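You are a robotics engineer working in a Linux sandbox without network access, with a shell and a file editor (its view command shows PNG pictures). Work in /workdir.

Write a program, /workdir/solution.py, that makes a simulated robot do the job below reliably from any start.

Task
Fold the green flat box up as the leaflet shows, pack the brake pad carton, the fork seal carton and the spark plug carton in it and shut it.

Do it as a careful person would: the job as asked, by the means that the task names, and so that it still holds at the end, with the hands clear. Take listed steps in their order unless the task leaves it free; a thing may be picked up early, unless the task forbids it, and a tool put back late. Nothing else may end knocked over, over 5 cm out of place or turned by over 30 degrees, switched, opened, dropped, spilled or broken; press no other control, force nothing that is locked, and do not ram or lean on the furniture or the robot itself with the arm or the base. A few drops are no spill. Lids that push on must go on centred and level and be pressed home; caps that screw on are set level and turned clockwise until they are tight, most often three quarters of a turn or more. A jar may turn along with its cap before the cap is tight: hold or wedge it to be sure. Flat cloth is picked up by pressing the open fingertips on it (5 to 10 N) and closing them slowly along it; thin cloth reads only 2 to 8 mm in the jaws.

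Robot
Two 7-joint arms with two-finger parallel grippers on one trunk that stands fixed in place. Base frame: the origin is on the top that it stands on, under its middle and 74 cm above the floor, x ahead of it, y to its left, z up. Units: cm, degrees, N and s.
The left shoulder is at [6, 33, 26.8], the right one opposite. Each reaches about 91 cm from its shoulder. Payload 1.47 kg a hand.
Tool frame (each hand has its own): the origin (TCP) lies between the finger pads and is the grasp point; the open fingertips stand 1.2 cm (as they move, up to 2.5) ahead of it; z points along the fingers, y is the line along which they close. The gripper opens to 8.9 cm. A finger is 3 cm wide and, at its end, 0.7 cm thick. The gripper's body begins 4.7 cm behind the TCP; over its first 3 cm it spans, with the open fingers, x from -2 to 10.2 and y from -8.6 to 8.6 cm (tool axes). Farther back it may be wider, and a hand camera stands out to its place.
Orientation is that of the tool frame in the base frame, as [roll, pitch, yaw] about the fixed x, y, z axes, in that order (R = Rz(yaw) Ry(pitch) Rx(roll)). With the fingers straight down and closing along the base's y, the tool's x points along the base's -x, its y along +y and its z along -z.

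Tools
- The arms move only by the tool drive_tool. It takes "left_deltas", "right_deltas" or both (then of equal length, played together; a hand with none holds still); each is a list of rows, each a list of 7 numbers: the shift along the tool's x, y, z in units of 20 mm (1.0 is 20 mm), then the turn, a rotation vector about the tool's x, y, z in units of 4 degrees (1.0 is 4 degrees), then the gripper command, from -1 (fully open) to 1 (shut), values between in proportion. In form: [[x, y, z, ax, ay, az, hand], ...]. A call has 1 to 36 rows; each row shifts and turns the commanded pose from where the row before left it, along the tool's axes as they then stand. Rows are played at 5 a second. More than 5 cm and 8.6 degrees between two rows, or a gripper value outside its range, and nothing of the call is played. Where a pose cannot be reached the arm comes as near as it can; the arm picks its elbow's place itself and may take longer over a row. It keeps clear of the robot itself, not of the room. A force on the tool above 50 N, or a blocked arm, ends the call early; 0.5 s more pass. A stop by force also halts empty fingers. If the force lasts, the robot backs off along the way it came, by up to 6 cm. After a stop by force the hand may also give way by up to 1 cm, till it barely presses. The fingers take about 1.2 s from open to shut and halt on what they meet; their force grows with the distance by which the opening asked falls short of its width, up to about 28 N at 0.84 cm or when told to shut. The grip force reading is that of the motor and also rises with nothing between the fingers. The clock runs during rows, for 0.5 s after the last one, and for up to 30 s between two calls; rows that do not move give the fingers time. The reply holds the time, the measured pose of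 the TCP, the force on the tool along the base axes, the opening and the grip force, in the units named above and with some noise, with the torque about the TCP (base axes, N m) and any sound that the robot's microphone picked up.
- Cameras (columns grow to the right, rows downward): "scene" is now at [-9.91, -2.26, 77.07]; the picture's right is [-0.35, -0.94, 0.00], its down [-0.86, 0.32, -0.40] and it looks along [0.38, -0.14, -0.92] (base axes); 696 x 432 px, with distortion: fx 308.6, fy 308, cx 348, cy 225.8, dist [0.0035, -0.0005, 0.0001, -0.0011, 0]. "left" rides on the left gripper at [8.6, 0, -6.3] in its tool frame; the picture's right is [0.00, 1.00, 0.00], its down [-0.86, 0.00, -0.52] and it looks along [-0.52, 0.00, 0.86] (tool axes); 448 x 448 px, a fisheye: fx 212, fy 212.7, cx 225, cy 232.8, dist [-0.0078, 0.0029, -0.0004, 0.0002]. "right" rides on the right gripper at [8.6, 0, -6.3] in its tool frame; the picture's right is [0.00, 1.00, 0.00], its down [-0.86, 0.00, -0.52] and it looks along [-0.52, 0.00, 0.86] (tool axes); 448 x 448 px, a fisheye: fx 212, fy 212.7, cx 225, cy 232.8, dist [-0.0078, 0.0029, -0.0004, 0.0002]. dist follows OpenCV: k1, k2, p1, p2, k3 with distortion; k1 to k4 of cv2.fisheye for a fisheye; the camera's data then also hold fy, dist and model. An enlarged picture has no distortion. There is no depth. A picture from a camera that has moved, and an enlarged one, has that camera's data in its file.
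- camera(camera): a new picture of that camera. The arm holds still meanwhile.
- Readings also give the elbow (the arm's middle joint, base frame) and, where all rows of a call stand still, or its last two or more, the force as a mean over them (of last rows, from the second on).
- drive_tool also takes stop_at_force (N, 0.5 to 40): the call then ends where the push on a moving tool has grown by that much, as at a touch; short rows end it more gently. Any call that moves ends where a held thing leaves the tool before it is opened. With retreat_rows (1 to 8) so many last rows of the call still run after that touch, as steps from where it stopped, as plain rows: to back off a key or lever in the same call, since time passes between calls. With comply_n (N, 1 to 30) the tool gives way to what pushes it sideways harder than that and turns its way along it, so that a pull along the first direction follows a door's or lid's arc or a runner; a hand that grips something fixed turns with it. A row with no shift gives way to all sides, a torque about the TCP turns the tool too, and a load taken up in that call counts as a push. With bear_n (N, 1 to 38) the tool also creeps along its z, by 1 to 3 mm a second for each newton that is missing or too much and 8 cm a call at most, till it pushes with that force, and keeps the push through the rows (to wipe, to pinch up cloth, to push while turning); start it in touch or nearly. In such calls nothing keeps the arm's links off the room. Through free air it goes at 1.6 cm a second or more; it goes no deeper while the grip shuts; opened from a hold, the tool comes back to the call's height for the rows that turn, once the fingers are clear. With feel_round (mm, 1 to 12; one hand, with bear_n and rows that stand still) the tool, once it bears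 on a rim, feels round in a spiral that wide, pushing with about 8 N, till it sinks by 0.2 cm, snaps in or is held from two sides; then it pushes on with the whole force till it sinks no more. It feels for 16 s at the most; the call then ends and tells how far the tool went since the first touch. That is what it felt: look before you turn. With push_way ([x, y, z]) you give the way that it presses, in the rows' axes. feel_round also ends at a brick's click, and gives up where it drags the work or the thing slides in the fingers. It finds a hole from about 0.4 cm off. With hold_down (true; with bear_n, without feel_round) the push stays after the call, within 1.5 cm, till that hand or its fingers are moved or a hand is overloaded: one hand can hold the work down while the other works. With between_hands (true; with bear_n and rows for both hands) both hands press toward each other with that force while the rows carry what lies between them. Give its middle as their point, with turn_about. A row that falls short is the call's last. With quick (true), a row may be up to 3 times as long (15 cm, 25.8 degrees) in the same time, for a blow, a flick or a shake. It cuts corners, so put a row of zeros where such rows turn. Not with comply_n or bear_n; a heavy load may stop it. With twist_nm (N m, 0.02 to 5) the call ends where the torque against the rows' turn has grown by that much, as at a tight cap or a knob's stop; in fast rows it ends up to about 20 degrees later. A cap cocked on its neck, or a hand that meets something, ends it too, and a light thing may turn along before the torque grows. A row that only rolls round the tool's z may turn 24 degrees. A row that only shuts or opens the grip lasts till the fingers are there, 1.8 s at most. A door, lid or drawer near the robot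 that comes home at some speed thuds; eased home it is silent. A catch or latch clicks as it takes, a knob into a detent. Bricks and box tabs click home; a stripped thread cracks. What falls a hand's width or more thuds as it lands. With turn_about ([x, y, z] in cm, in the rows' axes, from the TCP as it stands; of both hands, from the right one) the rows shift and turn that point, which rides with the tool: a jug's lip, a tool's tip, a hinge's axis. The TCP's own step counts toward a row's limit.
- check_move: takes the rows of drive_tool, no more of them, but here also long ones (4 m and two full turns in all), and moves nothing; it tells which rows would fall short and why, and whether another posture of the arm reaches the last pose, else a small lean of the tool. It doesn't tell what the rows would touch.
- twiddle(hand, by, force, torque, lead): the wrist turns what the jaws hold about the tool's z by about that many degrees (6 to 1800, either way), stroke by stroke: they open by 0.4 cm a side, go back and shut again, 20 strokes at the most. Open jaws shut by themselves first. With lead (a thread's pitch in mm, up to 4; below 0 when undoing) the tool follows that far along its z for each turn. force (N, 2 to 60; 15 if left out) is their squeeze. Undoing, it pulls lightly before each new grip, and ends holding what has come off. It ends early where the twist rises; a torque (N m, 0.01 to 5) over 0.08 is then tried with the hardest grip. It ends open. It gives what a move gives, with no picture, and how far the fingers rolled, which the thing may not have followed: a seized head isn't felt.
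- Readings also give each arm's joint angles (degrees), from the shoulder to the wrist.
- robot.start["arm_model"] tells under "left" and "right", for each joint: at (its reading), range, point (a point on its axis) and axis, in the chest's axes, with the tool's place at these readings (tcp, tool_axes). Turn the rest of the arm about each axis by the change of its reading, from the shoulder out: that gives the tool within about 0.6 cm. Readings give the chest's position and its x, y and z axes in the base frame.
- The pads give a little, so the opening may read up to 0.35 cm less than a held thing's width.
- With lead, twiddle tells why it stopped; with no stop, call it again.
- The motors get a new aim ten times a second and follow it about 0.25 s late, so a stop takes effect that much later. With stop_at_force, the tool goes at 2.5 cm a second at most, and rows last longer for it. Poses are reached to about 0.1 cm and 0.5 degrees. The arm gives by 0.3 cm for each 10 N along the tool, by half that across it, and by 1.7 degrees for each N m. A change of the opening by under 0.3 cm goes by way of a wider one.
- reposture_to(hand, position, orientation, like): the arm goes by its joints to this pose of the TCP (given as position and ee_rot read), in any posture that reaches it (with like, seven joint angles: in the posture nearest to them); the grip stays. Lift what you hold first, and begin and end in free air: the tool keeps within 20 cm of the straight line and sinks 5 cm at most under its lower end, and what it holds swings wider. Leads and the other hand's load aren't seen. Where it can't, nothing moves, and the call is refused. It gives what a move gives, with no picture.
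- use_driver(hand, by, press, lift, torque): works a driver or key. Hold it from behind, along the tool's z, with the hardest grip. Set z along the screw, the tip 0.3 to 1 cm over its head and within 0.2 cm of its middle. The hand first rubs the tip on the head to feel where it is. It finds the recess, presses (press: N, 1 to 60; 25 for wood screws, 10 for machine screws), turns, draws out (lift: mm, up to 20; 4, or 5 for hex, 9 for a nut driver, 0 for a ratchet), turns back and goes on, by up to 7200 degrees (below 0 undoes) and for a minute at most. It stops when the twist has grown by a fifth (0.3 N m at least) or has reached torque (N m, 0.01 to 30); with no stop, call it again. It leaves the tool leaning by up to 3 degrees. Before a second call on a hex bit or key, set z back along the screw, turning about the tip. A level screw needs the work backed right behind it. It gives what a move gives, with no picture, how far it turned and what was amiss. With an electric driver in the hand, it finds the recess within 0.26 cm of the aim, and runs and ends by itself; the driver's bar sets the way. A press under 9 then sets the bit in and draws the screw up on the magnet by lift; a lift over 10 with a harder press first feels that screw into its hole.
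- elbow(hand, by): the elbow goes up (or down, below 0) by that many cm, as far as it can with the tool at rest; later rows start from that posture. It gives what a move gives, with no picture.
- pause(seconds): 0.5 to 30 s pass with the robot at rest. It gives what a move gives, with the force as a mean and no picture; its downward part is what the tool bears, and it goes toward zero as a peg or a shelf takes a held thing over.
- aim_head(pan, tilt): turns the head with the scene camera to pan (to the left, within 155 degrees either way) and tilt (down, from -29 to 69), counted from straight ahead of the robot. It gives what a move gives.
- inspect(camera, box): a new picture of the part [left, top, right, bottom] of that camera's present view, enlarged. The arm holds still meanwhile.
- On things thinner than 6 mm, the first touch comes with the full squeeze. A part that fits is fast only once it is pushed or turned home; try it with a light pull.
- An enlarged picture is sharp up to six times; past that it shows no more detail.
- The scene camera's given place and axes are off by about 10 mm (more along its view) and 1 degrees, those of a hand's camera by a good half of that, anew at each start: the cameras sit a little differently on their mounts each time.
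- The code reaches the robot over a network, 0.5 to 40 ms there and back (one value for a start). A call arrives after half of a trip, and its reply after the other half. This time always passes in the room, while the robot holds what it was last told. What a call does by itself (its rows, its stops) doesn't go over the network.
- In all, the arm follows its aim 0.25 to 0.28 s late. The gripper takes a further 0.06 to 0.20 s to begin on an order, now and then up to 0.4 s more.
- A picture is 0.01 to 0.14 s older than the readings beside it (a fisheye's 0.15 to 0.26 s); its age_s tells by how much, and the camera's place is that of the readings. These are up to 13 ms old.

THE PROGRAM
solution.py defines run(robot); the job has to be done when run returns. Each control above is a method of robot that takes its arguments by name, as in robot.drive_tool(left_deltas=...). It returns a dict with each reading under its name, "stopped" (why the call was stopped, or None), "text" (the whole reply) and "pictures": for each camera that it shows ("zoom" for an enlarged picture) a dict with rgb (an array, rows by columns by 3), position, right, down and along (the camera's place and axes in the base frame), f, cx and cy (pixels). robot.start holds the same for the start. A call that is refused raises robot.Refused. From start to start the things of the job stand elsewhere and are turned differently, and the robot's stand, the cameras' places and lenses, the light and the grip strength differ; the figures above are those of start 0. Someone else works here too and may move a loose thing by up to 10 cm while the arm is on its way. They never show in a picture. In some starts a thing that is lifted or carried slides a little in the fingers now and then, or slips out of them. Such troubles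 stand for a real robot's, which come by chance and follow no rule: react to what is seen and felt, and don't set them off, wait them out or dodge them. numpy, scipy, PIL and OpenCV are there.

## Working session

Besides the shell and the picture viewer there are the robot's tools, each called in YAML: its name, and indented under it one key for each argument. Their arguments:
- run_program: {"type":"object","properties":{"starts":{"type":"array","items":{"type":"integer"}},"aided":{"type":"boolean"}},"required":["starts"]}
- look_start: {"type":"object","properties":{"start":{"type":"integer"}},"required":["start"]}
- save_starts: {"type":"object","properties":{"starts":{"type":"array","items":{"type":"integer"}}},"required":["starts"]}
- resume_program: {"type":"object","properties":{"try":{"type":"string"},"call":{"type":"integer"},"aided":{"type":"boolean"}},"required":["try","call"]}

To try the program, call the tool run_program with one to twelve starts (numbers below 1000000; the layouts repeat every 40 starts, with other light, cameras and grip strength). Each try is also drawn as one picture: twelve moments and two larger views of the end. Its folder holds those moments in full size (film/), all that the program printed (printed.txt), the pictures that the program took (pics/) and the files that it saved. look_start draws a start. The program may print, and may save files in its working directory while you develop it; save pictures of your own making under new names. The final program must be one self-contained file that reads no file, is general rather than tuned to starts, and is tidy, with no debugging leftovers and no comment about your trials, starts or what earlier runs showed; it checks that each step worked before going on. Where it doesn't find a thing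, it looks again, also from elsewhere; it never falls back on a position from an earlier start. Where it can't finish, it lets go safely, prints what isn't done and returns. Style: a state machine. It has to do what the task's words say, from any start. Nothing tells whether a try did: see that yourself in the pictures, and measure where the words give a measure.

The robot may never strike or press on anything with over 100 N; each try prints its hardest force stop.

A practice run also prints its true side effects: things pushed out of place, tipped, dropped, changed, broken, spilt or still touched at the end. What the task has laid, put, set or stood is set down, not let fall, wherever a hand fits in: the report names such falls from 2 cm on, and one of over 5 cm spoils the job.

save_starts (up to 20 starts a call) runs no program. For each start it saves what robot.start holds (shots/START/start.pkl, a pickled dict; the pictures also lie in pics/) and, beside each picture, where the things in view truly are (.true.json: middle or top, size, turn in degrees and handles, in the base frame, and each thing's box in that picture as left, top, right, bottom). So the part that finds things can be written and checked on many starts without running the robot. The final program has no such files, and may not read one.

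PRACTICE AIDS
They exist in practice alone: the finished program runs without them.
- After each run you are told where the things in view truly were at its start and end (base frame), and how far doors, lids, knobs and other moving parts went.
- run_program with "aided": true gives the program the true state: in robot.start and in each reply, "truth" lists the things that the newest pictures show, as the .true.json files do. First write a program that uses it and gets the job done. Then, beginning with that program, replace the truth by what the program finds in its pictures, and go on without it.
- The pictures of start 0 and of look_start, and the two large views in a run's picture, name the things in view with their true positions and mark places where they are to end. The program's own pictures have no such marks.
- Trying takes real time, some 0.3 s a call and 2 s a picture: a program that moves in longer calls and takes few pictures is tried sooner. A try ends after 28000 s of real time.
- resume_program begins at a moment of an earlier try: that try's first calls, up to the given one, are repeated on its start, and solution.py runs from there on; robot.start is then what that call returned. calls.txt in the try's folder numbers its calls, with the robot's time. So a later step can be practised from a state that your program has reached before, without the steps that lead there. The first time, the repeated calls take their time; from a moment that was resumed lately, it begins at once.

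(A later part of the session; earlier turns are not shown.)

View /workdir/runs/056_start73/film.png

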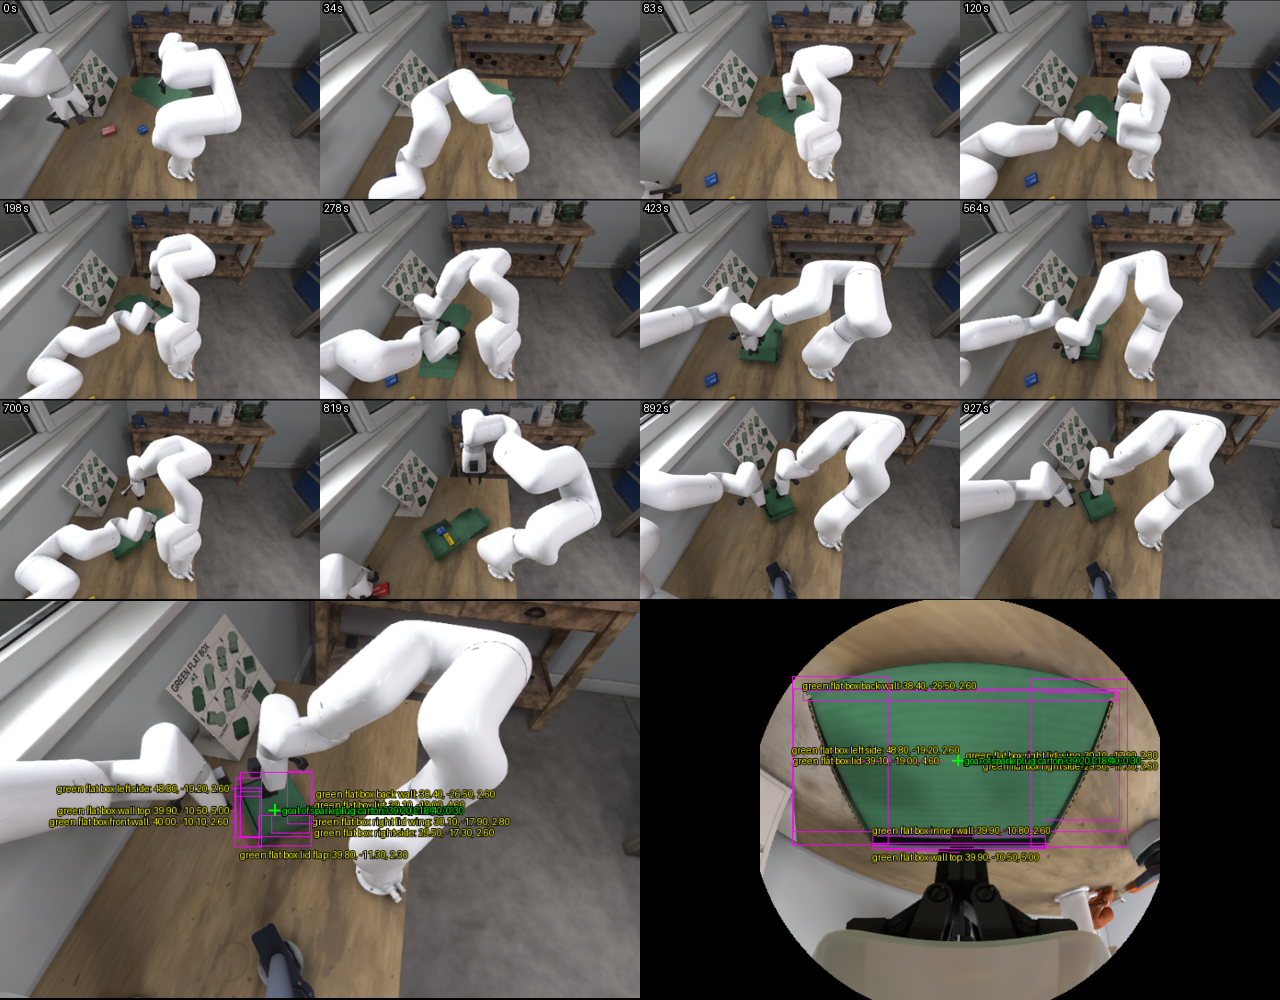

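```bash
cd /workdir; d=runs/056_start73; head -1 $d/log.txt; grep -A200 "fold front wall" $d/log.txt | cut -c1-150 | grep -v -E "^ (edge|set|prised)" | head -120
```

```text
ticket 1
t284 #182 == fold front wall [  36.   -17.6 -135. ]
 felt 160 4.9 t330 r tip[-0 -5.4 6.1] F[-2 -2 5] H[-1 6 14] | d[-0.1 0.6] FW=63 IW=10 LFE=92 LS=83 RFE=87 WT=89
 shut t332 r tip[-0.1 -5.3 5.1] F[12 1 30] H[-0 7 14] | d[-0.1 0.6] IW=30 LFE=94 LS=90 RFE=88 RS=90 WT=84
 released t334 r tip[-0 -9.8 11.2] F[0 -0 -0] H[-1 5 14] | d[-0.1 0.6] FW=32 IW=13 LFE=84 LS=84 RFE=82 RS=88 WT=50
 up t338 r tip[-0.1 -4.9 6.5] F[-0 -2 0] H[-1 5 15] w8.6 | d[-0.2 0.5] FW=81 LFE=88 RFE=88 RS=84
 roll t339 r tip[-0.2 -7.1 5 ] F[-1 -8 1] H[-1 5 14] w5.6 | d[-0.2 0.5] FW=64 IW=24 LFE=84 RFE=86 WT=64
 left False 0 t343 r tip[-0.1 -7 10.9] F[-0 0 -0] H[-1 4 14] w7.1 | d[-0.1 0.4] FW=39 IW=13 RFE=82 RS=83 WT=50
 up t347 r tip[0.1 -4.7 6.6] F[-1 -2 -3] H[-2 4 15] w8.6 | d[-0.1 0.4] FW=84 LFE=89 LS=81 RFE=88
 roll t349 r tip[0.1 -6.6 4.8] F[-2 -2 0] H[-1 4 16] w3.8 | d[-0.1 0.4] IW=20 LFE=90 LS=83 RFE=90 WT=62
   STOP row 2 (right hand): the held thing left the tool; the commanded pose is no
 roll t351 r tip[0 -6.3 4.4] F[3 -3 0] H[0 8 16] w3.7 | d[-0.1 0.4] FW=87 LFE=93 LS=86 RFE=93 RS=86 WT=73
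 roll t352 r tip[0 -6.3 4 ] F[-1 -1 4] H[-0 8 16] w3.3 | d[-0.1 0.4] FW=89 IW=23 LS=88 RS=88 WT=82
   STOP row 2 (right hand): the held thing left the tool; the commanded pose is no
 roll t355 r tip[-0.1 -6.5 3.6] F[0 0 5] H[1 7 16] w3.0 | d[-0.1 0.4] FW=90 LFE=90 LS=90 RFE=90 RS=90 WT=95
 roll t357 r tip[-0.1 -6.5 3.1] F[-1 1 2] H[0 4 18] w2.9 | d[-0.1 0.4] IW=34 WT=98
   STOP row 1 (right hand): the held thing left the tool; the commanded pose is no
 roll t360 r tip[-0.3 -6.9 2.7] F[1 -0 6] H[1 5 18] w2.2 | d[-0.1 0.3] IW=52
 roll t362 r tip[-0.3 -7 2.3] F[3 -0 15] H[1 3 18] w2.0 | d[-0.1 0.3] IW=59
 pinched t365 r tip[-0.4 -7.2 2.3] F[4 10 13] H[-0 0 19] w1.9 | d[-0.1 0.1] FW=89 IW=63 WT=96
 pinched t367 r tip[-0.4 -7.2 2.3] F[3 8 17] H[0 -0 19] w1.9 | d[-0.1 0.1] 
 left False 0 t370 r tip[0.1 -7.6 10.1] F[-0 -0 0] H[-0 0 20] w3.4 | d[-0.1 0.1] FW=51 IW=35 LFE=84 LS=84 RFE=85 RS=88 WT=57
 up t374 r tip[0.1 -4.8 6.5] F[-1 -3 -2] H[-0 1 19] w8.6 | d[-0.1 0.1] FW=87 LFE=93 RFE=89 WT=54
 roll t376 r tip[0 -6.6 4.8] F[-1 -2 2] H[-1 0 19] w3.8 | d[-0.1 0.1] 
 roll t376 r tip[0 -6.4 4.4] F[1 -3 2] H[-1 0 20] w3.8 | d[-0.1 0.1] FW=89 LFE=95 WT=57
 roll t378 r tip[0 -6.5 3.9] F[-1 -0 1] H[-0 1 19] w3.5 | d[-0.1 0.1] IW=42 LFE=92 LS=86 WT=68
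 roll t379 r tip[0 -6.6 3.5] F[3 -5 6] H[0 1 20] w2.9 | d[-0.1 0.1] IW=47 LFE=94 RFE=93 WT=77
 roll t380 r tip[0 -6.8 3.3] F[1 -4 6] H[-0 1 20] w2.7 | d[-0.1 0.1] IW=52 LS=89 WT=84
 roll t381 r tip[-0.1 -6.9 2.6] F[2 -4 7] H[-0 2 20] w2.4 | d[-0.2 0.2] IW=56 LFE=91 RFE=90 RS=89 WT=91
 roll t382 r tip[-0.2 -7.1 2.2] F[4 -3 15] H[-2 2 19] w2.0 | d[-0.2 0.2] IW=62 LFE=90 WT=96
 pinched t385 r tip[-0.2 -7.2 2.2] F[5 6 17] H[-0 1 18] w1.9 | d[-0.2 0.2] IW=65 WT=94
 pinched t387 r tip[-0.2 -7.2 2.2] F[4 5 11] H[-0 1 20] w1.9 | d[-0.1 0.1] 
 left False 0 t391 r tip[0 -7.9 9.9] F[-0 0 -0] H[-1 0 20] w3.3 | d[-0.1 0.1] FW=52 IW=38 LFE=84 LS=84 RFE=85 RS=88 WT=57
 up t396 r tip[0.1 -4.7 6.5] F[-1 -2 -2] H[-0 -1 20] w8.5 | d[-0.1 0.1] FW=89 LFE=94 RFE=90 WT=54
 roll t397 r tip[0.1 -6.7 4.9] F[-0 -3 1] H[-0 1 20] w3.8 | d[-0.2 0.2] LFE=92
 roll t398 r tip[0.1 -6.5 4.3] F[-2 -2 2] H[-0 1 20] w3.8 | d[-0.2 0.2] WT=56
 roll t399 r tip[0.1 -6.4 3.9] F[0 -2 2] H[-1 2 20] w3.6 | d[-0.2 0.2] IW=44 LS=86 WT=65
   STOP row 2 (right hand): the held thing left the tool; the commanded pose is no
   STOP row 1 (right hand): the held thing left the tool; the commanded pose is no
 roll t404 r tip[0.1 -6.6 3.5] F[-2 -1 1] H[-3 2 17] w3.1 | d[-0.2 0.4] FW=87 IW=49 LFE=90 LS=88 WT=76
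 roll t406 r tip[0.2 -6.7 3.2] F[-1 0 2] H[-2 1 18] w2.8 | d[-0.2 0.4] IW=53 WT=84
   STOP row 1 (right hand): the held thing left the tool; the commanded pose is no
   STOP row 1 (right hand): the held thing left the tool; the commanded pose is no
   STOP row 1 (right hand): the held thing left the tool; the commanded pose is no
 roll t413 r tip[0.1 -7 2.6] F[2 -1 4] H[-2 4 17] w2.2 | d[-0.1 0.3] FW=89 IW=59 LS=89 RS=90 WT=93
 roll t414 r tip[0 -7.1 2.3] F[4 2 13] H[-1 3 16] w1.9 | d[-0.1 0.3] IW=64 WT=96
 pinched t417 r tip[-0 -7.3 2.2] F[3 9 12] H[-3 -2 19] w1.9 | d[-0.1 0.1] IW=69 WT=92
 pinched t419 r tip[-0 -7.3 2.2] F[4 8 11] H[-3 -1 19] w1.9 | d[-0.1 0.1] 
 left False 0 t422 r tip[0.2 -7.6 10 ] F[-0 -0 0] H[-2 -2 19] w3.3 | d[-0.1 0.1] FW=52 IW=39 LFE=84 LS=84 RFE=85 RS=88 WT=57
fold: the tabs of the front wall did not click
t424 #288 == fold front wall [  36.1  -17.5 -135. ]
 up t438 r tip[-0 -4.9 6.5] F[0 -3 -2] H[0 3 15] w8.5 | d[0.1 0.1] FW=88 LFE=94 RFE=89 WT=54
 roll t440 r tip[-0 -6.6 5 ] F[-1 -3 2] H[0 4 15] w3.7 | d[0.1 0.1] FW=90 LFE=95 RFE=91
 roll t441 r tip[-0 -6.5 4.4] F[-1 -2 1] H[0 3 15] w3.8 | d[0.1 0.1] 
 roll t442 r tip[-0 -6.5 4.1] F[-2 -3 3] H[0 4 15] w3.3 | d[0.1 0.1] IW=46 LS=86 WT=62
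   STOP row 2 (right hand): the held thing left the tool; the commanded pose is no
 roll t445 r tip[0 -6.7 3.5] F[3 -3 4] H[0 4 15] w3.1 | d[0.1 0.1] IW=51 LFE=91 LS=87 WT=73
 roll t446 r tip[0 -7 3.2] F[-0 -11 5] H[0 4 15] w2.2 | d[0.1 0.1] IW=61 WT=83
   STOP row 1 (right hand): the held thing left the tool; the commanded pose is no
 roll t449 r tip[-0 -7 2.6] F[1 -3 3] H[1 8 15] w2.3 | d[0.1 0.2] IW=63 LS=89 WT=87
 roll t450 r tip[-0.1 -7.2 2.3] F[6 -4 16] H[2 8 16] w1.9 | d[0.1 0.2] IW=66 RS=90 WT=93
 pinched t453 r tip[-0.2 -7.4 2.3] F[3 3 11] H[1 7 16] w1.9 | d[0.1 0.1] IW=70 LFE=90 WT=91
 pinched t455 r tip[-0.2 -7.4 2.3] F[6 1 18] H[1 7 15] w1.8 | d[0.1 0.1] 
 left False 0 t459 r tip[0.2 -7.6 9.9] F[1 -0 0] H[-1 3 16] w3.3 | d[0.1 -0.1] FW=52 IW=41 LFE=84 LS=84 RFE=86 RS=88 WT=57
 up t463 r tip[-0 -5 6.5] F[-1 -3 -2] H[-0 4 17] w8.5 | d[0.1 -0.1] FW=89 LFE=94 RFE=90 WT=53
 roll t465 r tip[-0.2 -6.8 4.9] F[-0 -3 -2] H[0 3 17] w3.7 | d[0.1 -0.1] FW=90 LFE=96 RFE=92
 roll t466 r tip[-0.2 -6.6 4.5] F[2 -5 2] H[-1 3 18] w3.8 | d[0.1 -0.1] 
 roll t467 r tip[-0.2 -6.6 4 ] F[-1 -4 2] H[1 4 18] w3.4 | d[0 0] IW=45 LS=86 WT=62
 roll t468 r tip[-0.2 -6.8 3.6] F[1 -5 6] H[1 4 17] w2.9 | d[0 0] IW=53 LFE=94 RFE=94 WT=70
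 roll t469 r tip[-0.2 -7 3.3] F[1 -5 7] H[0 4 17] w2.6 | d[0 0] IW=60 LS=88 WT=76
   STOP row 1 (right hand): the held thing left the tool; the commanded pose is no
 roll t473 r tip[-0.1 -7.3 2.5] F[-2 -4 4] H[-1 1 18] w2.1 | d[0.1 -0.1] IW=66 LFE=90 RFE=90 WT=88
 roll t475 r tip[-0.1 -7.4 2.2] F[4 -2 17] H[-1 1 17] w2.0 | d[0.1 -0.1] IW=68 RS=89 WT=92
 pinched t477 r tip[-0.2 -7.6 2.2] F[2 6 10] H[-1 1 17] w1.8 | d[0.1 -0.1] FW=89 IW=74 WT=89
 pinched t480 r tip[-0.2 -7.6 2.2] F[2 5 17] H[-0 0 15] w1.8 | d[0.1 -0.1] IW=76
 left False 0 t483 r tip[-0.1 -8.2 10 ] F[-0 -0 -0] H[-1 1 18] w3.3 | d[0.1 -0.1] FW=52 IW=43 LFE=84 LS=84 RFE=85 RS=88 WT=57
 up t488 r tip[0 -4.9 6.5] F[0 -3 -2] H[-1 1 16] w8.5 | d[0.1 -0.1] FW=90 LFE=95 RFE=91 WT=53
 roll t489 r tip[-0.1 -6.8 4.9] F[1 -1 1] H[-0 3 15] w3.7 | d[0 0.1] FW=86 LFE=90 RFE=89
 roll t490 r tip[-0.2 -6.6 4.2] F[0 -4 3] H[-0 3 15] w3.7 | d[0 0.1] WT=56
 roll t492 r tip[-0.2 -6.6 3.8] F[-3 -2 0] H[-1 5 15] w3.4 | d[0 0.1] IW=51 LS=85 WT=63
   STOP row 2 (right hand): the held thing left the tool; the commanded pose is no
 roll t495 r tip[-0.2 -6.7 3.5] F[0 -2 2] H[-0 7 15] w2.9 | d[0 0.3] IW=55 LS=87 WT=73
   STOP row 2 (right hand): the held thing left the tool; the commanded pose is no
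 roll t498 r tip[-0.3 -6.8 3.1] F[-1 -2 4] H[-2 2 18] w2.5 | d[0.1 0.4] FW=89 IW=61 RFE=92 WT=79
   STOP row 1 (right hand): the held thing left the tool; the commanded pose is no
 roll t501 r tip[-0.3 -7 2.5] F[-1 0 3] H[-1 5 18] w2.1 | d[0.1 0.4] IW=65 LS=89 RFE=90 WT=89
 roll t502 r tip[-0.4 -7.1 2.2] F[4 3 13] H[-1 5 17] w1.9 | d[0.1 0.4] IW=68 RS=89 WT=92
 pinched t504 r tip[-0.4 -7.3 2.2] F[0 7 7] H[-1 1 20] w1.8 | d[0.1 0.2] IW=74 WT=88
 pinched t507 r tip[-0.4 -7.3 2.2] F[0 6 7] H[-1 2 20] w1.8 | d[0 0.1] 
 left False 0 t510 r tip[0 -7.7 10 ] F[0 0 0] H[-1 0 20] w3.3 | d[0 0.1] FW=52 IW=44 LFE=84 LS=84 RFE=86 RS=88 WT=57
 up t515 r tip[-0.1 -5 6.4] F[1 -3 -2] H[-1 0 20] w8.6 | d[0 0.1] FW=85 LFE=91 RFE=89 WT=53
 roll t516 r tip[-0.1 -6.7 5 ] F[-1 -2 1] H[-0 1 20] w3.8 | d[0.1 0.2] FW=87
 roll t517 r tip[-0.2 -6.7 4.4] F[-1 -2 2] H[0 2 18] w3.8 | d[0.1 0.2] FW=85 LFE=89
 roll t518 r tip[-0.2 -6.7 4 ] F[1 -2 2] H[-1 2 19] w3.2 | d[0.1 0.2] FW=87 IW=52 LFE=90 WT=61
 roll t519 r tip[-0.2 -6.7 3.7] F[1 -1 3] H[-1 1 18] w3.0 | d[0.1 0.2] IW=56 LS=87 RFE=91 WT=69
   STOP row 2 (right hand): the held thing left the tool; the commanded pose is no
 roll t522 r tip[-0.2 -7 3.2] F[-3 1 2] H[-0 5 18] w2.6 | d[0.1 0.4] IW=62 WT=80
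 roll t523 r tip[-0.2 -7.3 2.5] F[-0 3 2] H[0 4 16] w2.2 | d[0.1 0.4] FW=88 IW=70 LS=89 WT=88
 roll t524 r tip[-0.3 -7.2 2.1] F[1 6 10] H[-0 4 17] w1.8 | d[0.1 0.2] IW=72
 pinched t527 r tip[-0.2 -7.6 2.1] F[-0 10 6] H[-1 -3 20] w1.7 | d[0.1 -0.1] IW=78 WT=86
 pinched t529 r tip[-0.2 -7.6 2.1] F[-0 9 8] H[-1 -3 19] w1.7 | d[0.1 -0.1] 
 left False 0 t533 r tip[-0.2 -7.9 10.1] F[-0 -0 1] H[-1 -3 21] w3.2 | d[0.1 -0.1] FW=52 IW=45 LFE=84 LS=84 RFE=86 WT=57
fold: the tabs of the front wall did not click
t534 #377 == fold front wall [  35.8  -17.4 -135. ]
 up t548 r tip[0 -5 6.5] F[1 -2 -2] H[1 4 16] w8.6 | d[0 0] FW=87 LFE=91 RFE=89 WT=53
 roll t549 r tip[-0 -6.9 4.9] F[-0 -2 1] H[0 2 15] w3.7 | d[0 0] 
 roll t550 r tip[0 -6.8 4.4] F[-0 -3 2] H[-0 3 15] w3.7 | d[0 0] 
 roll t551 r tip[0.1 -6.8 3.8] F[1 -4 2] H[-0 4 14] w3.4 | d[0 0] IW=52 LS=85 WT=62
 roll t552 r tip[-0 -6.8 3.4] F[0 -3 2] H[0 3 15] w3.0 | d[0 0] FW=90 IW=56 LFE=94 LS=87 RFE=93 WT=70
 roll t554 r tip[-0.1 -7.1 3.1] F[1 -1 4] H[0 4 16] w2.6 | d[0 0] IW=64 LFE=92 WT=76
 roll t555 r tip[-0.2 -7.3 2.6] F[1 -2 5] H[-0 3 15] w2.1 | d[0 0] IW=68 LS=89 RFE=90 WT=86
 roll t556 r tip[-0.3 -7.4 2.1] F[4 0 12] H[-1 3 16] w1.9 | d[0 0] FW=89 IW=72 LFE=90 RS=89 WT=90
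 pinched t559 r tip[-0.2 -7.6 2.1] F[-2 7 4] H[-0 -0 16] w1.7 | d[-0 -0.1] IW=81 WT=84
 pinched t561 r tip[-0.2 -7.7 2.1] F[0 6 13] H[-0 1 16] w1.7 | d[-0 -0.1] IW=84 WT=82
 left False 0 t565 r tip[-0.1 -8.1 9.9] F[0 -0 0] H[-0 -0 17] w3.1 | d[-0 -0.1] FW=52 IW=49 LFE=84 LS=84 RFE=86 RS=88 WT=57
 up t570 r tip[0.1 -4.9 6.3] F[-0 -6 -3] H[-0 1 16] w8.5 | d[-0 -0.1] FW=91 IW=47 LFE=96 RFE=92 WT=52
 roll t571 r tip[-0 -6.6 4.8] F[-2 -4 -2] H[1 5 15] w3.8 | d[-0.1 0.1] 
 roll t572 r tip[-0 -6.5 4.3] F[1 -4 2] H[1 5 15] w3.7 | d[-0.1 0.1] 
 roll t573 r tip[-0 -6.5 3.9] F[-1 -7 4] H[1 5 14] w3.5 | d[-0.1 0.1] IW=54 WT=56
   STOP row 2 (right hand): the held thing left the tool; the commanded pose is no
 roll t575 r tip[-0 -6.6 3.5] F[-1 -2 4] H[0 6 16] w3.0 | d[0 0.3] FW=87 IW=60 LFE=90 LS=86 RFE=89 WT=67
```

```bash
cd /workdir; d=runs/056_start73; grep -A400 "fold front wall" $d/log.txt | cut -c1-150 | grep -v -E "^ (edge|set|prised)|STOP.*held" | tail -n +110 | grep -v "^ roll" | head -100
```

```text
 left False 0 t587 r tip[0.2 -7.8 10 ] F[0 0 -0] H[0 -1 17] w3.0 | d[0 0] FW=52 IW=56 LFE=84 LS=84 RFE=85 WT=56
 up t592 r tip[-0.2 -4.9 6.6] F[1 -3 0] H[-1 -1 18] w8.5 | d[0 0] FW=88 IW=53 LFE=92 RFE=89 WT=53
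 pinched t604 r tip[0 -7.8 1.7] F[4 1 3] H[-3 -1 19] w0.9 | d[0.1 0.1] IW=109 WT=72
 dragged t604 r tip[0 -7.8 1.7] F[9 0 13] H[-2 -2 19] w0.9 | d[0.1 0.1] IW=107 WT=74
 left True 0 t608 r tip[-0 -7.6 10.2] F[-1 0 1] H[-3 -1 20] w3.0 | d[0.1 0.1] IW=102 WT=77
   TEXT heard: click, click
 top True 2 t617 r tip[-0.1 -7.7 5.1] F[10 -1 22] H[-2 -2 19] | d[0.1 0.1] IW=95 WT=84
t618 #445 == fold right lid wing [  35.8  -17.4 -135. ]
 felt 163 4.4 t657 r tip[7 22.5 1.1] F[0 -1 5] H[-7 -0 14] | d[-0.1 0.2] RLW=159
 held t664 r tip[6.9 22.5 1 ] F[0 -2 5] H[-6 0 14] | d[-0.1 0.2] RLW=161
 left t666 r tip[12.1 22.5 8.9] F[0 1 0] H[-6 -0 15] | d[-0.1 0.2] RLW=95
t666 #480 == slide left lid wing [  35.7  -17.3 -135. ]
t683 #489 == fold left lid wing [  39.2  -18.  -185. ]
 felt 163 4.4 t724 r tip[-7.1 22.2 1.2] F[-1 0 4] H[5 -0 14] | d[-0 0.4] LLW=156
 held t730 r tip[-7 22.2 1 ] F[-2 2 4] H[5 0 13] | d[-0 0.4] LLW=160
 left t732 r tip[-12.2 22.4 8.9] F[1 -0 0] H[5 0 14] | d[-0 0.4] LLW=95
t732 #523 == fold lid flap [  39.2  -18.  -185. ]
 felt 104 2.2 t757 r tip[-0 28.4 2.9] F[0 2 3] H[1 -6 15] | d[0.1 0.3] LF=107
 held t764 r tip[0 28.3 2.9] F[-2 2 2] H[1 -5 15] | d[0.1 0.3] 
 left t766 r tip[0.2 32.5 8.7] F[0 0 -1] H[1 -4 16] | d[0.1 0.3] LF=60
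t766 #545 == fold cartons [  39.2  -18.  -185. ]
t832 #589 == fold lid [  39.2  -18.  -185. ]
 pinched t848 r tip[-9.1 20.4 1.6] F[-0 -0 -0] H[1 -1 12] w0.3 | d[0 0] LLW=90
 wall t854 r tip[-9.1 15.3 10.3] F[-0 3 -4] H[1 -2 14] w0.3 | d[0.1 0 ] t1 LBE=85 L=2 RBE=85
 let go t858 r tip[-8.9 15.3 17.3] F[-1 -0 -1] H[0 -0 12] w3.2 | d[0.1 0 ] BW=11 LBE=81 RBE=80
 on wall[-0.1 -6.8 5.5] t866 r tip[-9 15.3 17.3] F[0 -1 -1] H[4 -2 12] w3.2 | d[-0 0.1] 
 raised t874 r tip[0 11.5 17.4] F[-0 -0 0] H[3 -3 12] | d[-0 0.1] BW=60 L=33
 135 t877 r tip[0.1 4.6 9.7] F[0 1 2] H[2 -2 12] | d[-0 0.1] BW=90 LBE=90 L=45 RBE=90
 157 t881 r tip[0.1 5.6 6.4] F[0 -1 2] H[-1 -0 0] | d[-0 0.1] L=66
 on wall[-0 -6.7 5.1] t886 r tip[0.1 5.7 6.5] F[1 2 6] H[6 -7 14] | d[-0 0.1] LF=101
 tucked t886 r tip[0.1 5.7 6.5] F[1 2 6] H[6 -7 14] | d[-0 0.1] 
 159 t887 r tip[0.2 4.2 7 ] F[-0 5 3] H[6 -7 15] | d[-0 0.1] 
 162 t888 r tip[0.2 3.2 6.8] F[1 4 4] H[7 -7 13] | d[-0 0.1] L=71 LF=104
 165 t889 r tip[0.1 2.5 6.7] F[0 3 3] H[5 -7 13] | d[-0 0.1] L=74
 168 t890 r tip[0 1.9 6.7] F[0 5 4] H[6 -7 14] | d[-0 0.1] 
 171 t891 r tip[0 1.9 6.7] F[3 6 10] H[6 -7 14] | d[-0 0.1] 
 174 t892 r tip[-0 1.9 6.6] F[5 9 15] H[6 -7 14] | d[-0.1 0.1] L=76 WT=86
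 entered t892 r tip[-0 1.9 6.6] F[5 9 15] H[6 -7 14] | d[-0.1 0.1] 
 alone t894 r tip[0 1.6 6.1] F[-0 2 3] H[-1 -0 -0] | d[-0.1 0.1] IW=93 L=82 LF=95
 pressed t899 r tip[0.1 -1.5 5.1] F[3 1 10] H[-0 1 0] | d[-0.1 0.1] BW=88 L=95 LF=85 RS=90
 up 1 t904 r tip[0.1 -1.4 5.7] F[-0 1 0] H[0 1 -0] | d[-0.1 0.1] 
 up 4 t906 r tip[0.2 -1.4 8.7] F[1 -1 0] H[0 1 0] | d[-0.1 0.1] 
 later t927 r tip[0.2 -1.4 8.7] F[0 -0 0] H[-0 -0 1] | d[-0.1 0.1] 
t927 #647 == finish lid [  39.1  -18.2 -185. ]
```

```bash
cd /workdir; for s in 48 88 128 168 33; do d=runs/056_start$s; echo "=== $s $(head -1 $d/log.txt)"; grep -A400 "fold front wall" $d/log.txt | cut -c1-125 | grep -v -E "STOP.*held" | grep -v "^ roll" | head -22; done
```

```text
=== 48 ticket 0
t348 #216 == fold front wall [  35.9  -20.6 -132. ]
 edge t371 r tip[ 0.1 -18.7 0 ] F[2 -9 4] H[0 3 13] | d[0 0.1] 
 prised t377 r tip[ 0.1 -16.5 4.4] F[1 -7 4] H[-0 6 12] | d[-0.1 0.4] FW=5 IW=15 WT=32
 set t381 r tip[ 0.2 -20.1 1.1] F[0 0 0] H[0 5 12] | d[0 0.3] FW=0 IW=-1 WT=10
 felt 160 -0.0 t391 r tip[-0.1 -5.4 5.8] F[0 1 -0] H[-1 4 13] | d[-0.1 1.3] FW=12 WT=47
   STOP row 4 (right hand): the force on the tool passed its limit at 50 N (the re
fold: stopped in row 4 (right hand): the force on the tool passed its limit at 50 N (the readings are from after the stop); t
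t397 #254 == fold front wall [  36.9  -21.4 -132. ]
 edge t418 r tip[-0.1 -17 0.1] F[0 -3 4] H[1 4 14] | d[0.1 0.1] FW=1 IW=4 WT=74
 set t421 r tip[-0.2 -19.8 0.7] F[0 -1 -1] H[1 3 13] | d[0.1 0.1] FW=9 IW=1 WT=47
 felt 160 -0.1 t430 r tip[0.1 -5.4 6 ] F[0 1 -1] H[-0 4 13] | d[0 0] FW=12
 edge t442 r tip[-0 -16.9 0.1] F[2 -3 5] H[-0 3 14] | d[0 0] FW=2 IW=4 WT=74
 set t446 r tip[-0.1 -19.8 0.4] F[1 -1 0] H[-0 3 13] | d[0 0] FW=9 IW=1 WT=48
 felt 160 -0.2 t455 r tip[-0 -5.5 6.5] F[1 -1 1] H[0 3 15] | d[0 0] FW=11
 edge t468 r tip[-0.1 -17 0.2] F[-1 -1 3] H[-0 1 15] | d[0 0] FW=4 IW=4 WT=70
 set t471 r tip[-0 -20 0.7] F[1 1 -0] H[-1 1 14] | d[0 0] FW=9 IW=1 WT=49
 felt 160 -0.1 t481 r tip[0 -5.4 6.6] F[1 -0 -0] H[-0 2 14] | d[0.1 -0.1] FW=11
 edge t492 r tip[-0.1 -16.9 0.1] F[2 -2 6] H[-1 2 14] | d[0.1 -0.1] FW=3 IW=4 WT=72
 set t496 r tip[-0.2 -20 0.6] F[0 0 -0] H[0 1 14] | d[0.1 -0.1] FW=9 IW=1 WT=49
 felt 160 -0.0 t505 r tip[0.2 -5.5 6.9] F[0 1 1] H[-0 1 15] | d[0.1 -0.1] FW=11
fold: the front wall did not come off the table
t509 #341 == fold front wall [  36.7  -21.2 -132. ]
=== 88 ticket 4
t418 #298 == fold front wall [  35.8  -21.3 -133. ]
 edge t444 r tip[ 0.1 -18.9 0.1] F[2 -9 1] H[0 4 13] | d[0 0] 
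 prised t450 r tip[ 0.1 -16.7 4.6] F[1 -8 3] H[1 6 13] | d[-0.1 0.1] FW=6 IW=15 WT=32
 set t454 r tip[ 0.2 -20.2 0.5] F[1 -1 -0] H[0 4 14] | d[-0.1 0.1] FW=-0 IW=-1 WT=10
 felt 160 3.8 t463 r tip[0 -5.2 6.1] F[-1 -1 3] H[1 6 13] | d[-0.2 0.9] FW=63 IW=10 LFE=90 RFE=87 WT=88
 shut t465 r tip[-0.1 -5.2 5.2] F[11 1 30] H[-0 6 13] | d[-0.2 0.9] FW=60 IW=20 LFE=92 LS=90 RFE=89 RS=90 WT=93
 released t468 r tip[-0.1 -9.9 11.2] F[1 -0 -0] H[-1 5 13] | d[-0.2 0.9] FW=31 IW=7 LFE=84 LS=85 RFE=83 RS=88 WT=51
 up t472 r tip[-0.2 -4.8 6.6] F[1 -4 -1] H[-1 5 13] w8.7 | d[-0.2 0.9] FW=77 LFE=88 RFE=88 RS=85
 left False 0 t477 r tip[0.1 -7 11.1] F[-0 0 -0] H[-0 4 14] w7.0 | d[-0.2 0.9] FW=42 IW=7 RFE=83 WT=52
 up t481 r tip[-0.1 -4.9 6.5] F[-0 -3 -0] H[-1 4 13] w8.5 | d[-0.2 0.9] FW=76 LFE=87 LS=83 RFE=87 RS=83
 left False 0 t486 r tip[-0.2 -7 10.9] F[-0 -0 0] H[-1 3 14] w7.0 | d[-0.1 0.9] FW=43 IW=7 WT=52
 up t489 r tip[0.1 -4.9 6.5] F[-2 -3 -2] H[-1 4 15] w8.5 | d[-0.1 0.9] FW=76 LFE=87 RFE=87
 left False 0 t494 r tip[0.1 -7 10.9] F[1 -1 0] H[-0 3 14] w7.0 | d[-0.1 0.9] FW=43 IW=7 WT=52
 up t497 r tip[-0 -5 6.4] F[-0 -3 0] H[-1 3 15] w8.6 | d[-0.1 0.9] FW=75 LFE=87 RFE=86
 left False 0 t502 r tip[0 -7 10.8] F[-1 -2 -0] H[-1 3 14] w7.0 | d[-0.1 0.9] FW=44 IW=7 WT=52
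fold: the tabs of the front wall did not click
not done: front wall
not done: left lid wing
not done: right lid wing
not done: lid flap
not done: cartons
not done: lid
=== 128 ticket 3
t345 #227 == fold front wall [  36.2  -21.  -132. ]
 edge t371 r tip[-0.1 -18.8 0.1] F[ 0 -10 3] H[-1 4 13] | d[0 0] 
 prised t377 r tip[-0 -17.1 4.5] F[1 -7 2] H[0 6 14] | d[0 0.1] FW=10 IW=14 WT=20
 set t381 r tip[-0.2 -20.1 0.8] F[-1 1 -1] H[-0 4 14] | d[0 0.1] FW=-0 IW=-1 WT=4
 felt 160 -0.1 t390 r tip[0.3 -5.1 6 ] F[-0 0 -0] H[-1 5 14] | d[-0.1 1.5] FW=11 IW=40 WT=8
   TEXT right hand out of reach, approached as far as the arm can: row 5 (row 5: the arm would meet the other arm; short by 0
   STOP row 4 (right hand): the force on the tool passed its limit at 50 N (the re
fold: stopped in row 4 (right hand): the force on the tool passed its limit at 50 N (the readings are from after the stop); t
t396 #267 == fold front wall [  37.2  -21.9 -133. ]
 edge t416 r tip[-0.2 -17 0.1] F[-1 -2 4] H[-0 3 15] | d[0 0] FW=3 IW=65 WT=14
 set t419 r tip[ 0 -19.9 0.5] F[0 -1 -0] H[-1 3 13] | d[0 0] FW=9 IW=40 WT=10
 felt 160 2.6 t428 r tip[-0.1 -5.4 6.2] F[-1 -1 3] H[-0 3 14] | d[0 0] FW=72 IW=80 RFE=86 WT=20
 shut t433 r tip[-0.2 -4.3 3.1] F[6 8 15] H[-1 1 15] | d[0 0] FW=80 IW=113 LFE=89 LS=90 RFE=89 RS=90 WT=15
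 released t436 r tip[-0.1 -9.7 11.2] F[-1 -0 0] H[-2 -0 16] | d[-0 -0.1] FW=43 IW=60 LFE=85 LS=86 RFE=83 RS=87 WT=10
 up t440 r tip[0.1 -4.9 6.5] F[-1 -4 -2] H[-2 0 16] w8.6 | d[-0 -0.1] FW=90 LFE=90 RFE=90 RS=85
 pinched t450 r tip[-0.3 -7.7 1.9] F[-3 -1 3] H[-2 1 15] w1.2 | d[0 0] WT=51
 pinched t453 r tip[-0.2 -7.8 1.9] F[-4 -5 2] H[-1 2 14] w0.9 | d[0 0] LS=88 WT=58
 dragged t454 r tip[-0.2 -7.8 1.8] F[2 -4 14] H[-0 2 14] w0.9 | d[0 0] 
 left True 0 t457 r tip[-0.1 -7.7 9.9] F[-0 -1 2] H[-1 1 15] w3.0 | d[0.1 -0.1] FW=52 IW=72 LFE=85 LS=86 RFE=85 WT=31
 top True 0 t464 r tip[-0.1 -7.6 5 ] F[11 5 25] H[-0 0 14] | d[0.1 -0.1] IW=90 LFE=88 LS=90 RFE=88 RS=90 WT=34
 up t470 r tip[0 -4.8 6.7] F[1 -6 0] H[-1 1 16] w8.6 | d[0.1 -0.1] FW=91 IW=72 LFE=92 LS=85 RFE=91 RS=86 WT=30
 pinched t480 r tip[-0.1 -7.9 1.8] F[-4 -0 -2] H[1 1 15] w0.9 | d[0.1 -0.1] IW=121 RS=88 WT=58
=== 168 ticket 2
t318 #201 == fold front wall [  36.2  -21.  -132. ]
 edge t338 r tip[-0.2 -18.9 0.1] F[-0 -9 3] H[1 2 13] | d[0 0] 
 prised t344 r tip[-0.2 -16.9 4.5] F[1 -8 3] H[0 5 12] | d[-0.1 0.1] FW=8 IW=15 WT=26
 set t348 r tip[-0.1 -20.1 0.8] F[0 -0 -0] H[1 5 14] | d[-0.1 0.1] FW=-0 IW=-1 WT=7
 felt 160 4.9 t358 r tip[-0 -5.2 6.1] F[1 -1 4] H[-1 5 12] | d[-0.2 0.9] FW=63 IW=10 LFE=89 RFE=87 WT=88
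 shut t360 r tip[-0.1 -5.3 5.2] F[11 0 30] H[-0 6 13] | d[-0.2 0.9] FW=59 IW=18 LFE=91 LS=90 RFE=88 RS=90 WT=94
 released t362 r tip[0.1 -9.9 11.2] F[0 -0 0] H[-1 6 13] | d[-0.2 0.9] FW=30 IW=6 LFE=84 LS=86 RFE=83 RS=87 WT=51
 up t366 r tip[-0.1 -5 6.4] F[0 -4 0] H[-1 6 14] w8.6 | d[-0.1 0.9] FW=74 LFE=87 LS=85 RFE=87 RS=85
 left False 0 t371 r tip[0.1 -7.1 11 ] F[-1 0 0] H[-2 4 15] w7.0 | d[-0.1 0.9] FW=35 IW=6 RFE=83 WT=51
 up t374 r tip[-0 -4.8 6.5] F[-0 -3 -1] H[-1 3 14] w8.5 | d[-0.1 0.9] FW=77 LFE=87 LS=83 RFE=87 RS=82
 left False 0 t379 r tip[0 -7.1 11 ] F[0 -1 1] H[-0 2 14] w7.0 | d[-0.1 0.9] FW=42 IW=6 WT=52
 up t382 r tip[-0 -4.8 6.5] F[-1 -3 -3] H[-2 4 15] w8.6 | d[-0.1 0.9] FW=77 LFE=87 RFE=87
 left False 0 t387 r tip[0.1 -7.1 10.9] F[0 -0 0] H[-2 4 14] w7.0 | d[-0.1 0.9] FW=43 IW=6 WT=52
 up t390 r tip[0 -4.8 6.5] F[-2 -3 -2] H[-1 3 15] w8.6 | d[-0.1 0.9] FW=78 LFE=87 RFE=87
 left False 0 t395 r tip[-0.1 -7 10.9] F[-0 -0 0] H[-1 3 15] w7.0 | d[-0.1 0.9] FW=44 IW=6 WT=52
fold: the tabs of the front wall did not click
t396 #256 == fold front wall [  36.8  -21.4 -132. ]
 up t412 r tip[-0 -5 6.5] F[-0 -4 -3] H[0 4 15] w8.6 | d[0 0] FW=87 LFE=92 LS=82 RFE=92 WT=50
 left False 0 t417 r tip[-0 -7.1 11 ] F[0 -0 0] H[-1 4 13] w7.2 | d[0 0] FW=49 IW=6 RFE=83 RS=81 WT=52
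 up t421 r tip[-0 -4.8 6.5] F[1 -4 -4] H[-0 4 15] w8.6 | d[0 0] FW=89 LFE=95 RFE=96
 left False 0 t426 r tip[-0.1 -7 11 ] F[1 -1 -1] H[-0 3 13] w7.2 | d[0 0] FW=50 IW=6 LFE=84 RFE=83 WT=51
 up t430 r tip[-0.1 -4.8 6.5] F[-0 -3 -2] H[-1 4 14] w8.6 | d[0 0] FW=89 LFE=95 RFE=95
=== 33 ticket 5
t383 #252 == fold front wall [  36.2  -17.9 -135. ]
 edge t411 r tip[-0 -18.8 0 ] F[ 1 -10 4] H[-0 4 15] | d[0 0] 
 prised t417 r tip[ 0 -17.1 4.5] F[1 -8 2] H[1 5 15] | d[0 0.1] FW=10 IW=15 WT=23
 set t421 r tip[ 0.1 -20.2 0.7] F[-1 -0 0] H[1 5 15] | d[-0.1 0.1] FW=-0 IW=-1 WT=5
 felt 160 -0.3 t431 r tip[0.1 -5.2 6 ] F[0 -1 -1] H[-0 6 14] | d[-0.1 1.3] IW=2 WT=39
   TEXT right hand out of reach, approached as far as the arm can: row 5 (row 5: the arm would meet the other arm; short by 0
 edge t464 r tip[-0.4 -18.3 0.1] F[ 0 -11 3] H[-0 2 16] | d[0 1.1] WT=12
 prised t471 r tip[-0.4 -14.9 4.6] F[-0 -2 2] H[-0 2 16] | d[0 1.1] FW=9 IW=9 WT=55
 set t475 r tip[-0.2 -19.9 0.1] F[10 4 27] H[1 3 15] | d[0 1.1] FW=1 IW=4 WT=23
 felt 160 3.5 t485 r tip[-0 -5.6 6.3] F[1 -0 2] H[-0 2 17] | d[0 1.1] FW=73 IW=10 LFE=86 RFE=86 RS=82 WT=72
 shut t488 r tip[-0.5 -4.8 4.9] F[ 6 -11 26] H[-0 2 15] | d[0 1.1] IW=24 LFE=96 LS=90 RFE=96 RS=90 WT=87
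 released t490 r tip[-0 -10.5 11.2] F[0 0 -1] H[-1 2 16] | d[0 1.1] FW=38 IW=8 LFE=83 LS=87 RFE=85 WT=48
 up t494 r tip[-0 -4.9 6.8] F[-1 -3 -1] H[0 2 16] w8.6 | d[0 1.1] FW=75 LFE=87 LS=84 RFE=88 RS=87
 left False 0 t499 r tip[-0.1 -7.3 10.1] F[1 -0 0] H[-1 3 16] w7.0 | d[0 1.1] FW=44 IW=8 LFE=83 RFE=83 WT=48
 up t503 r tip[-0 -4.9 6.8] F[-2 -3 -1] H[-0 2 15] w8.6 | d[0 1.1] FW=75 LFE=87 LS=82 RFE=87 RS=84
 left False 0 t508 r tip[0 -7.3 10.1] F[1 -0 1] H[-0 1 15] w7.1 | d[0 1.1] FW=44 IW=8 RFE=79 WT=48
 up t511 r tip[0.1 -4.8 6.8] F[-1 -2 -2] H[-0 1 16] w8.5 | d[0 1.1] FW=76 LFE=87 RFE=87 RS=81
 left False 0 t516 r tip[0 -7.2 10.2] F[0 -0 -0] H[-0 1 17] w7.1 | d[0 1.1] FW=44 IW=8 RFE=79 WT=48
 up t520 r tip[-0 -4.8 6.9] F[1 -3 -2] H[-1 2 16] w8.6 | d[0 1.1] FW=77 LFE=87 RFE=86
 left False 0 t524 r tip[-0.1 -7.2 10.2] F[0 -1 1] H[-1 2 16] w7.1 | d[0 1.1] FW=44 IW=8 RFE=79 WT=48
fold: the tabs of the front wall did not click
not done: front wall
```

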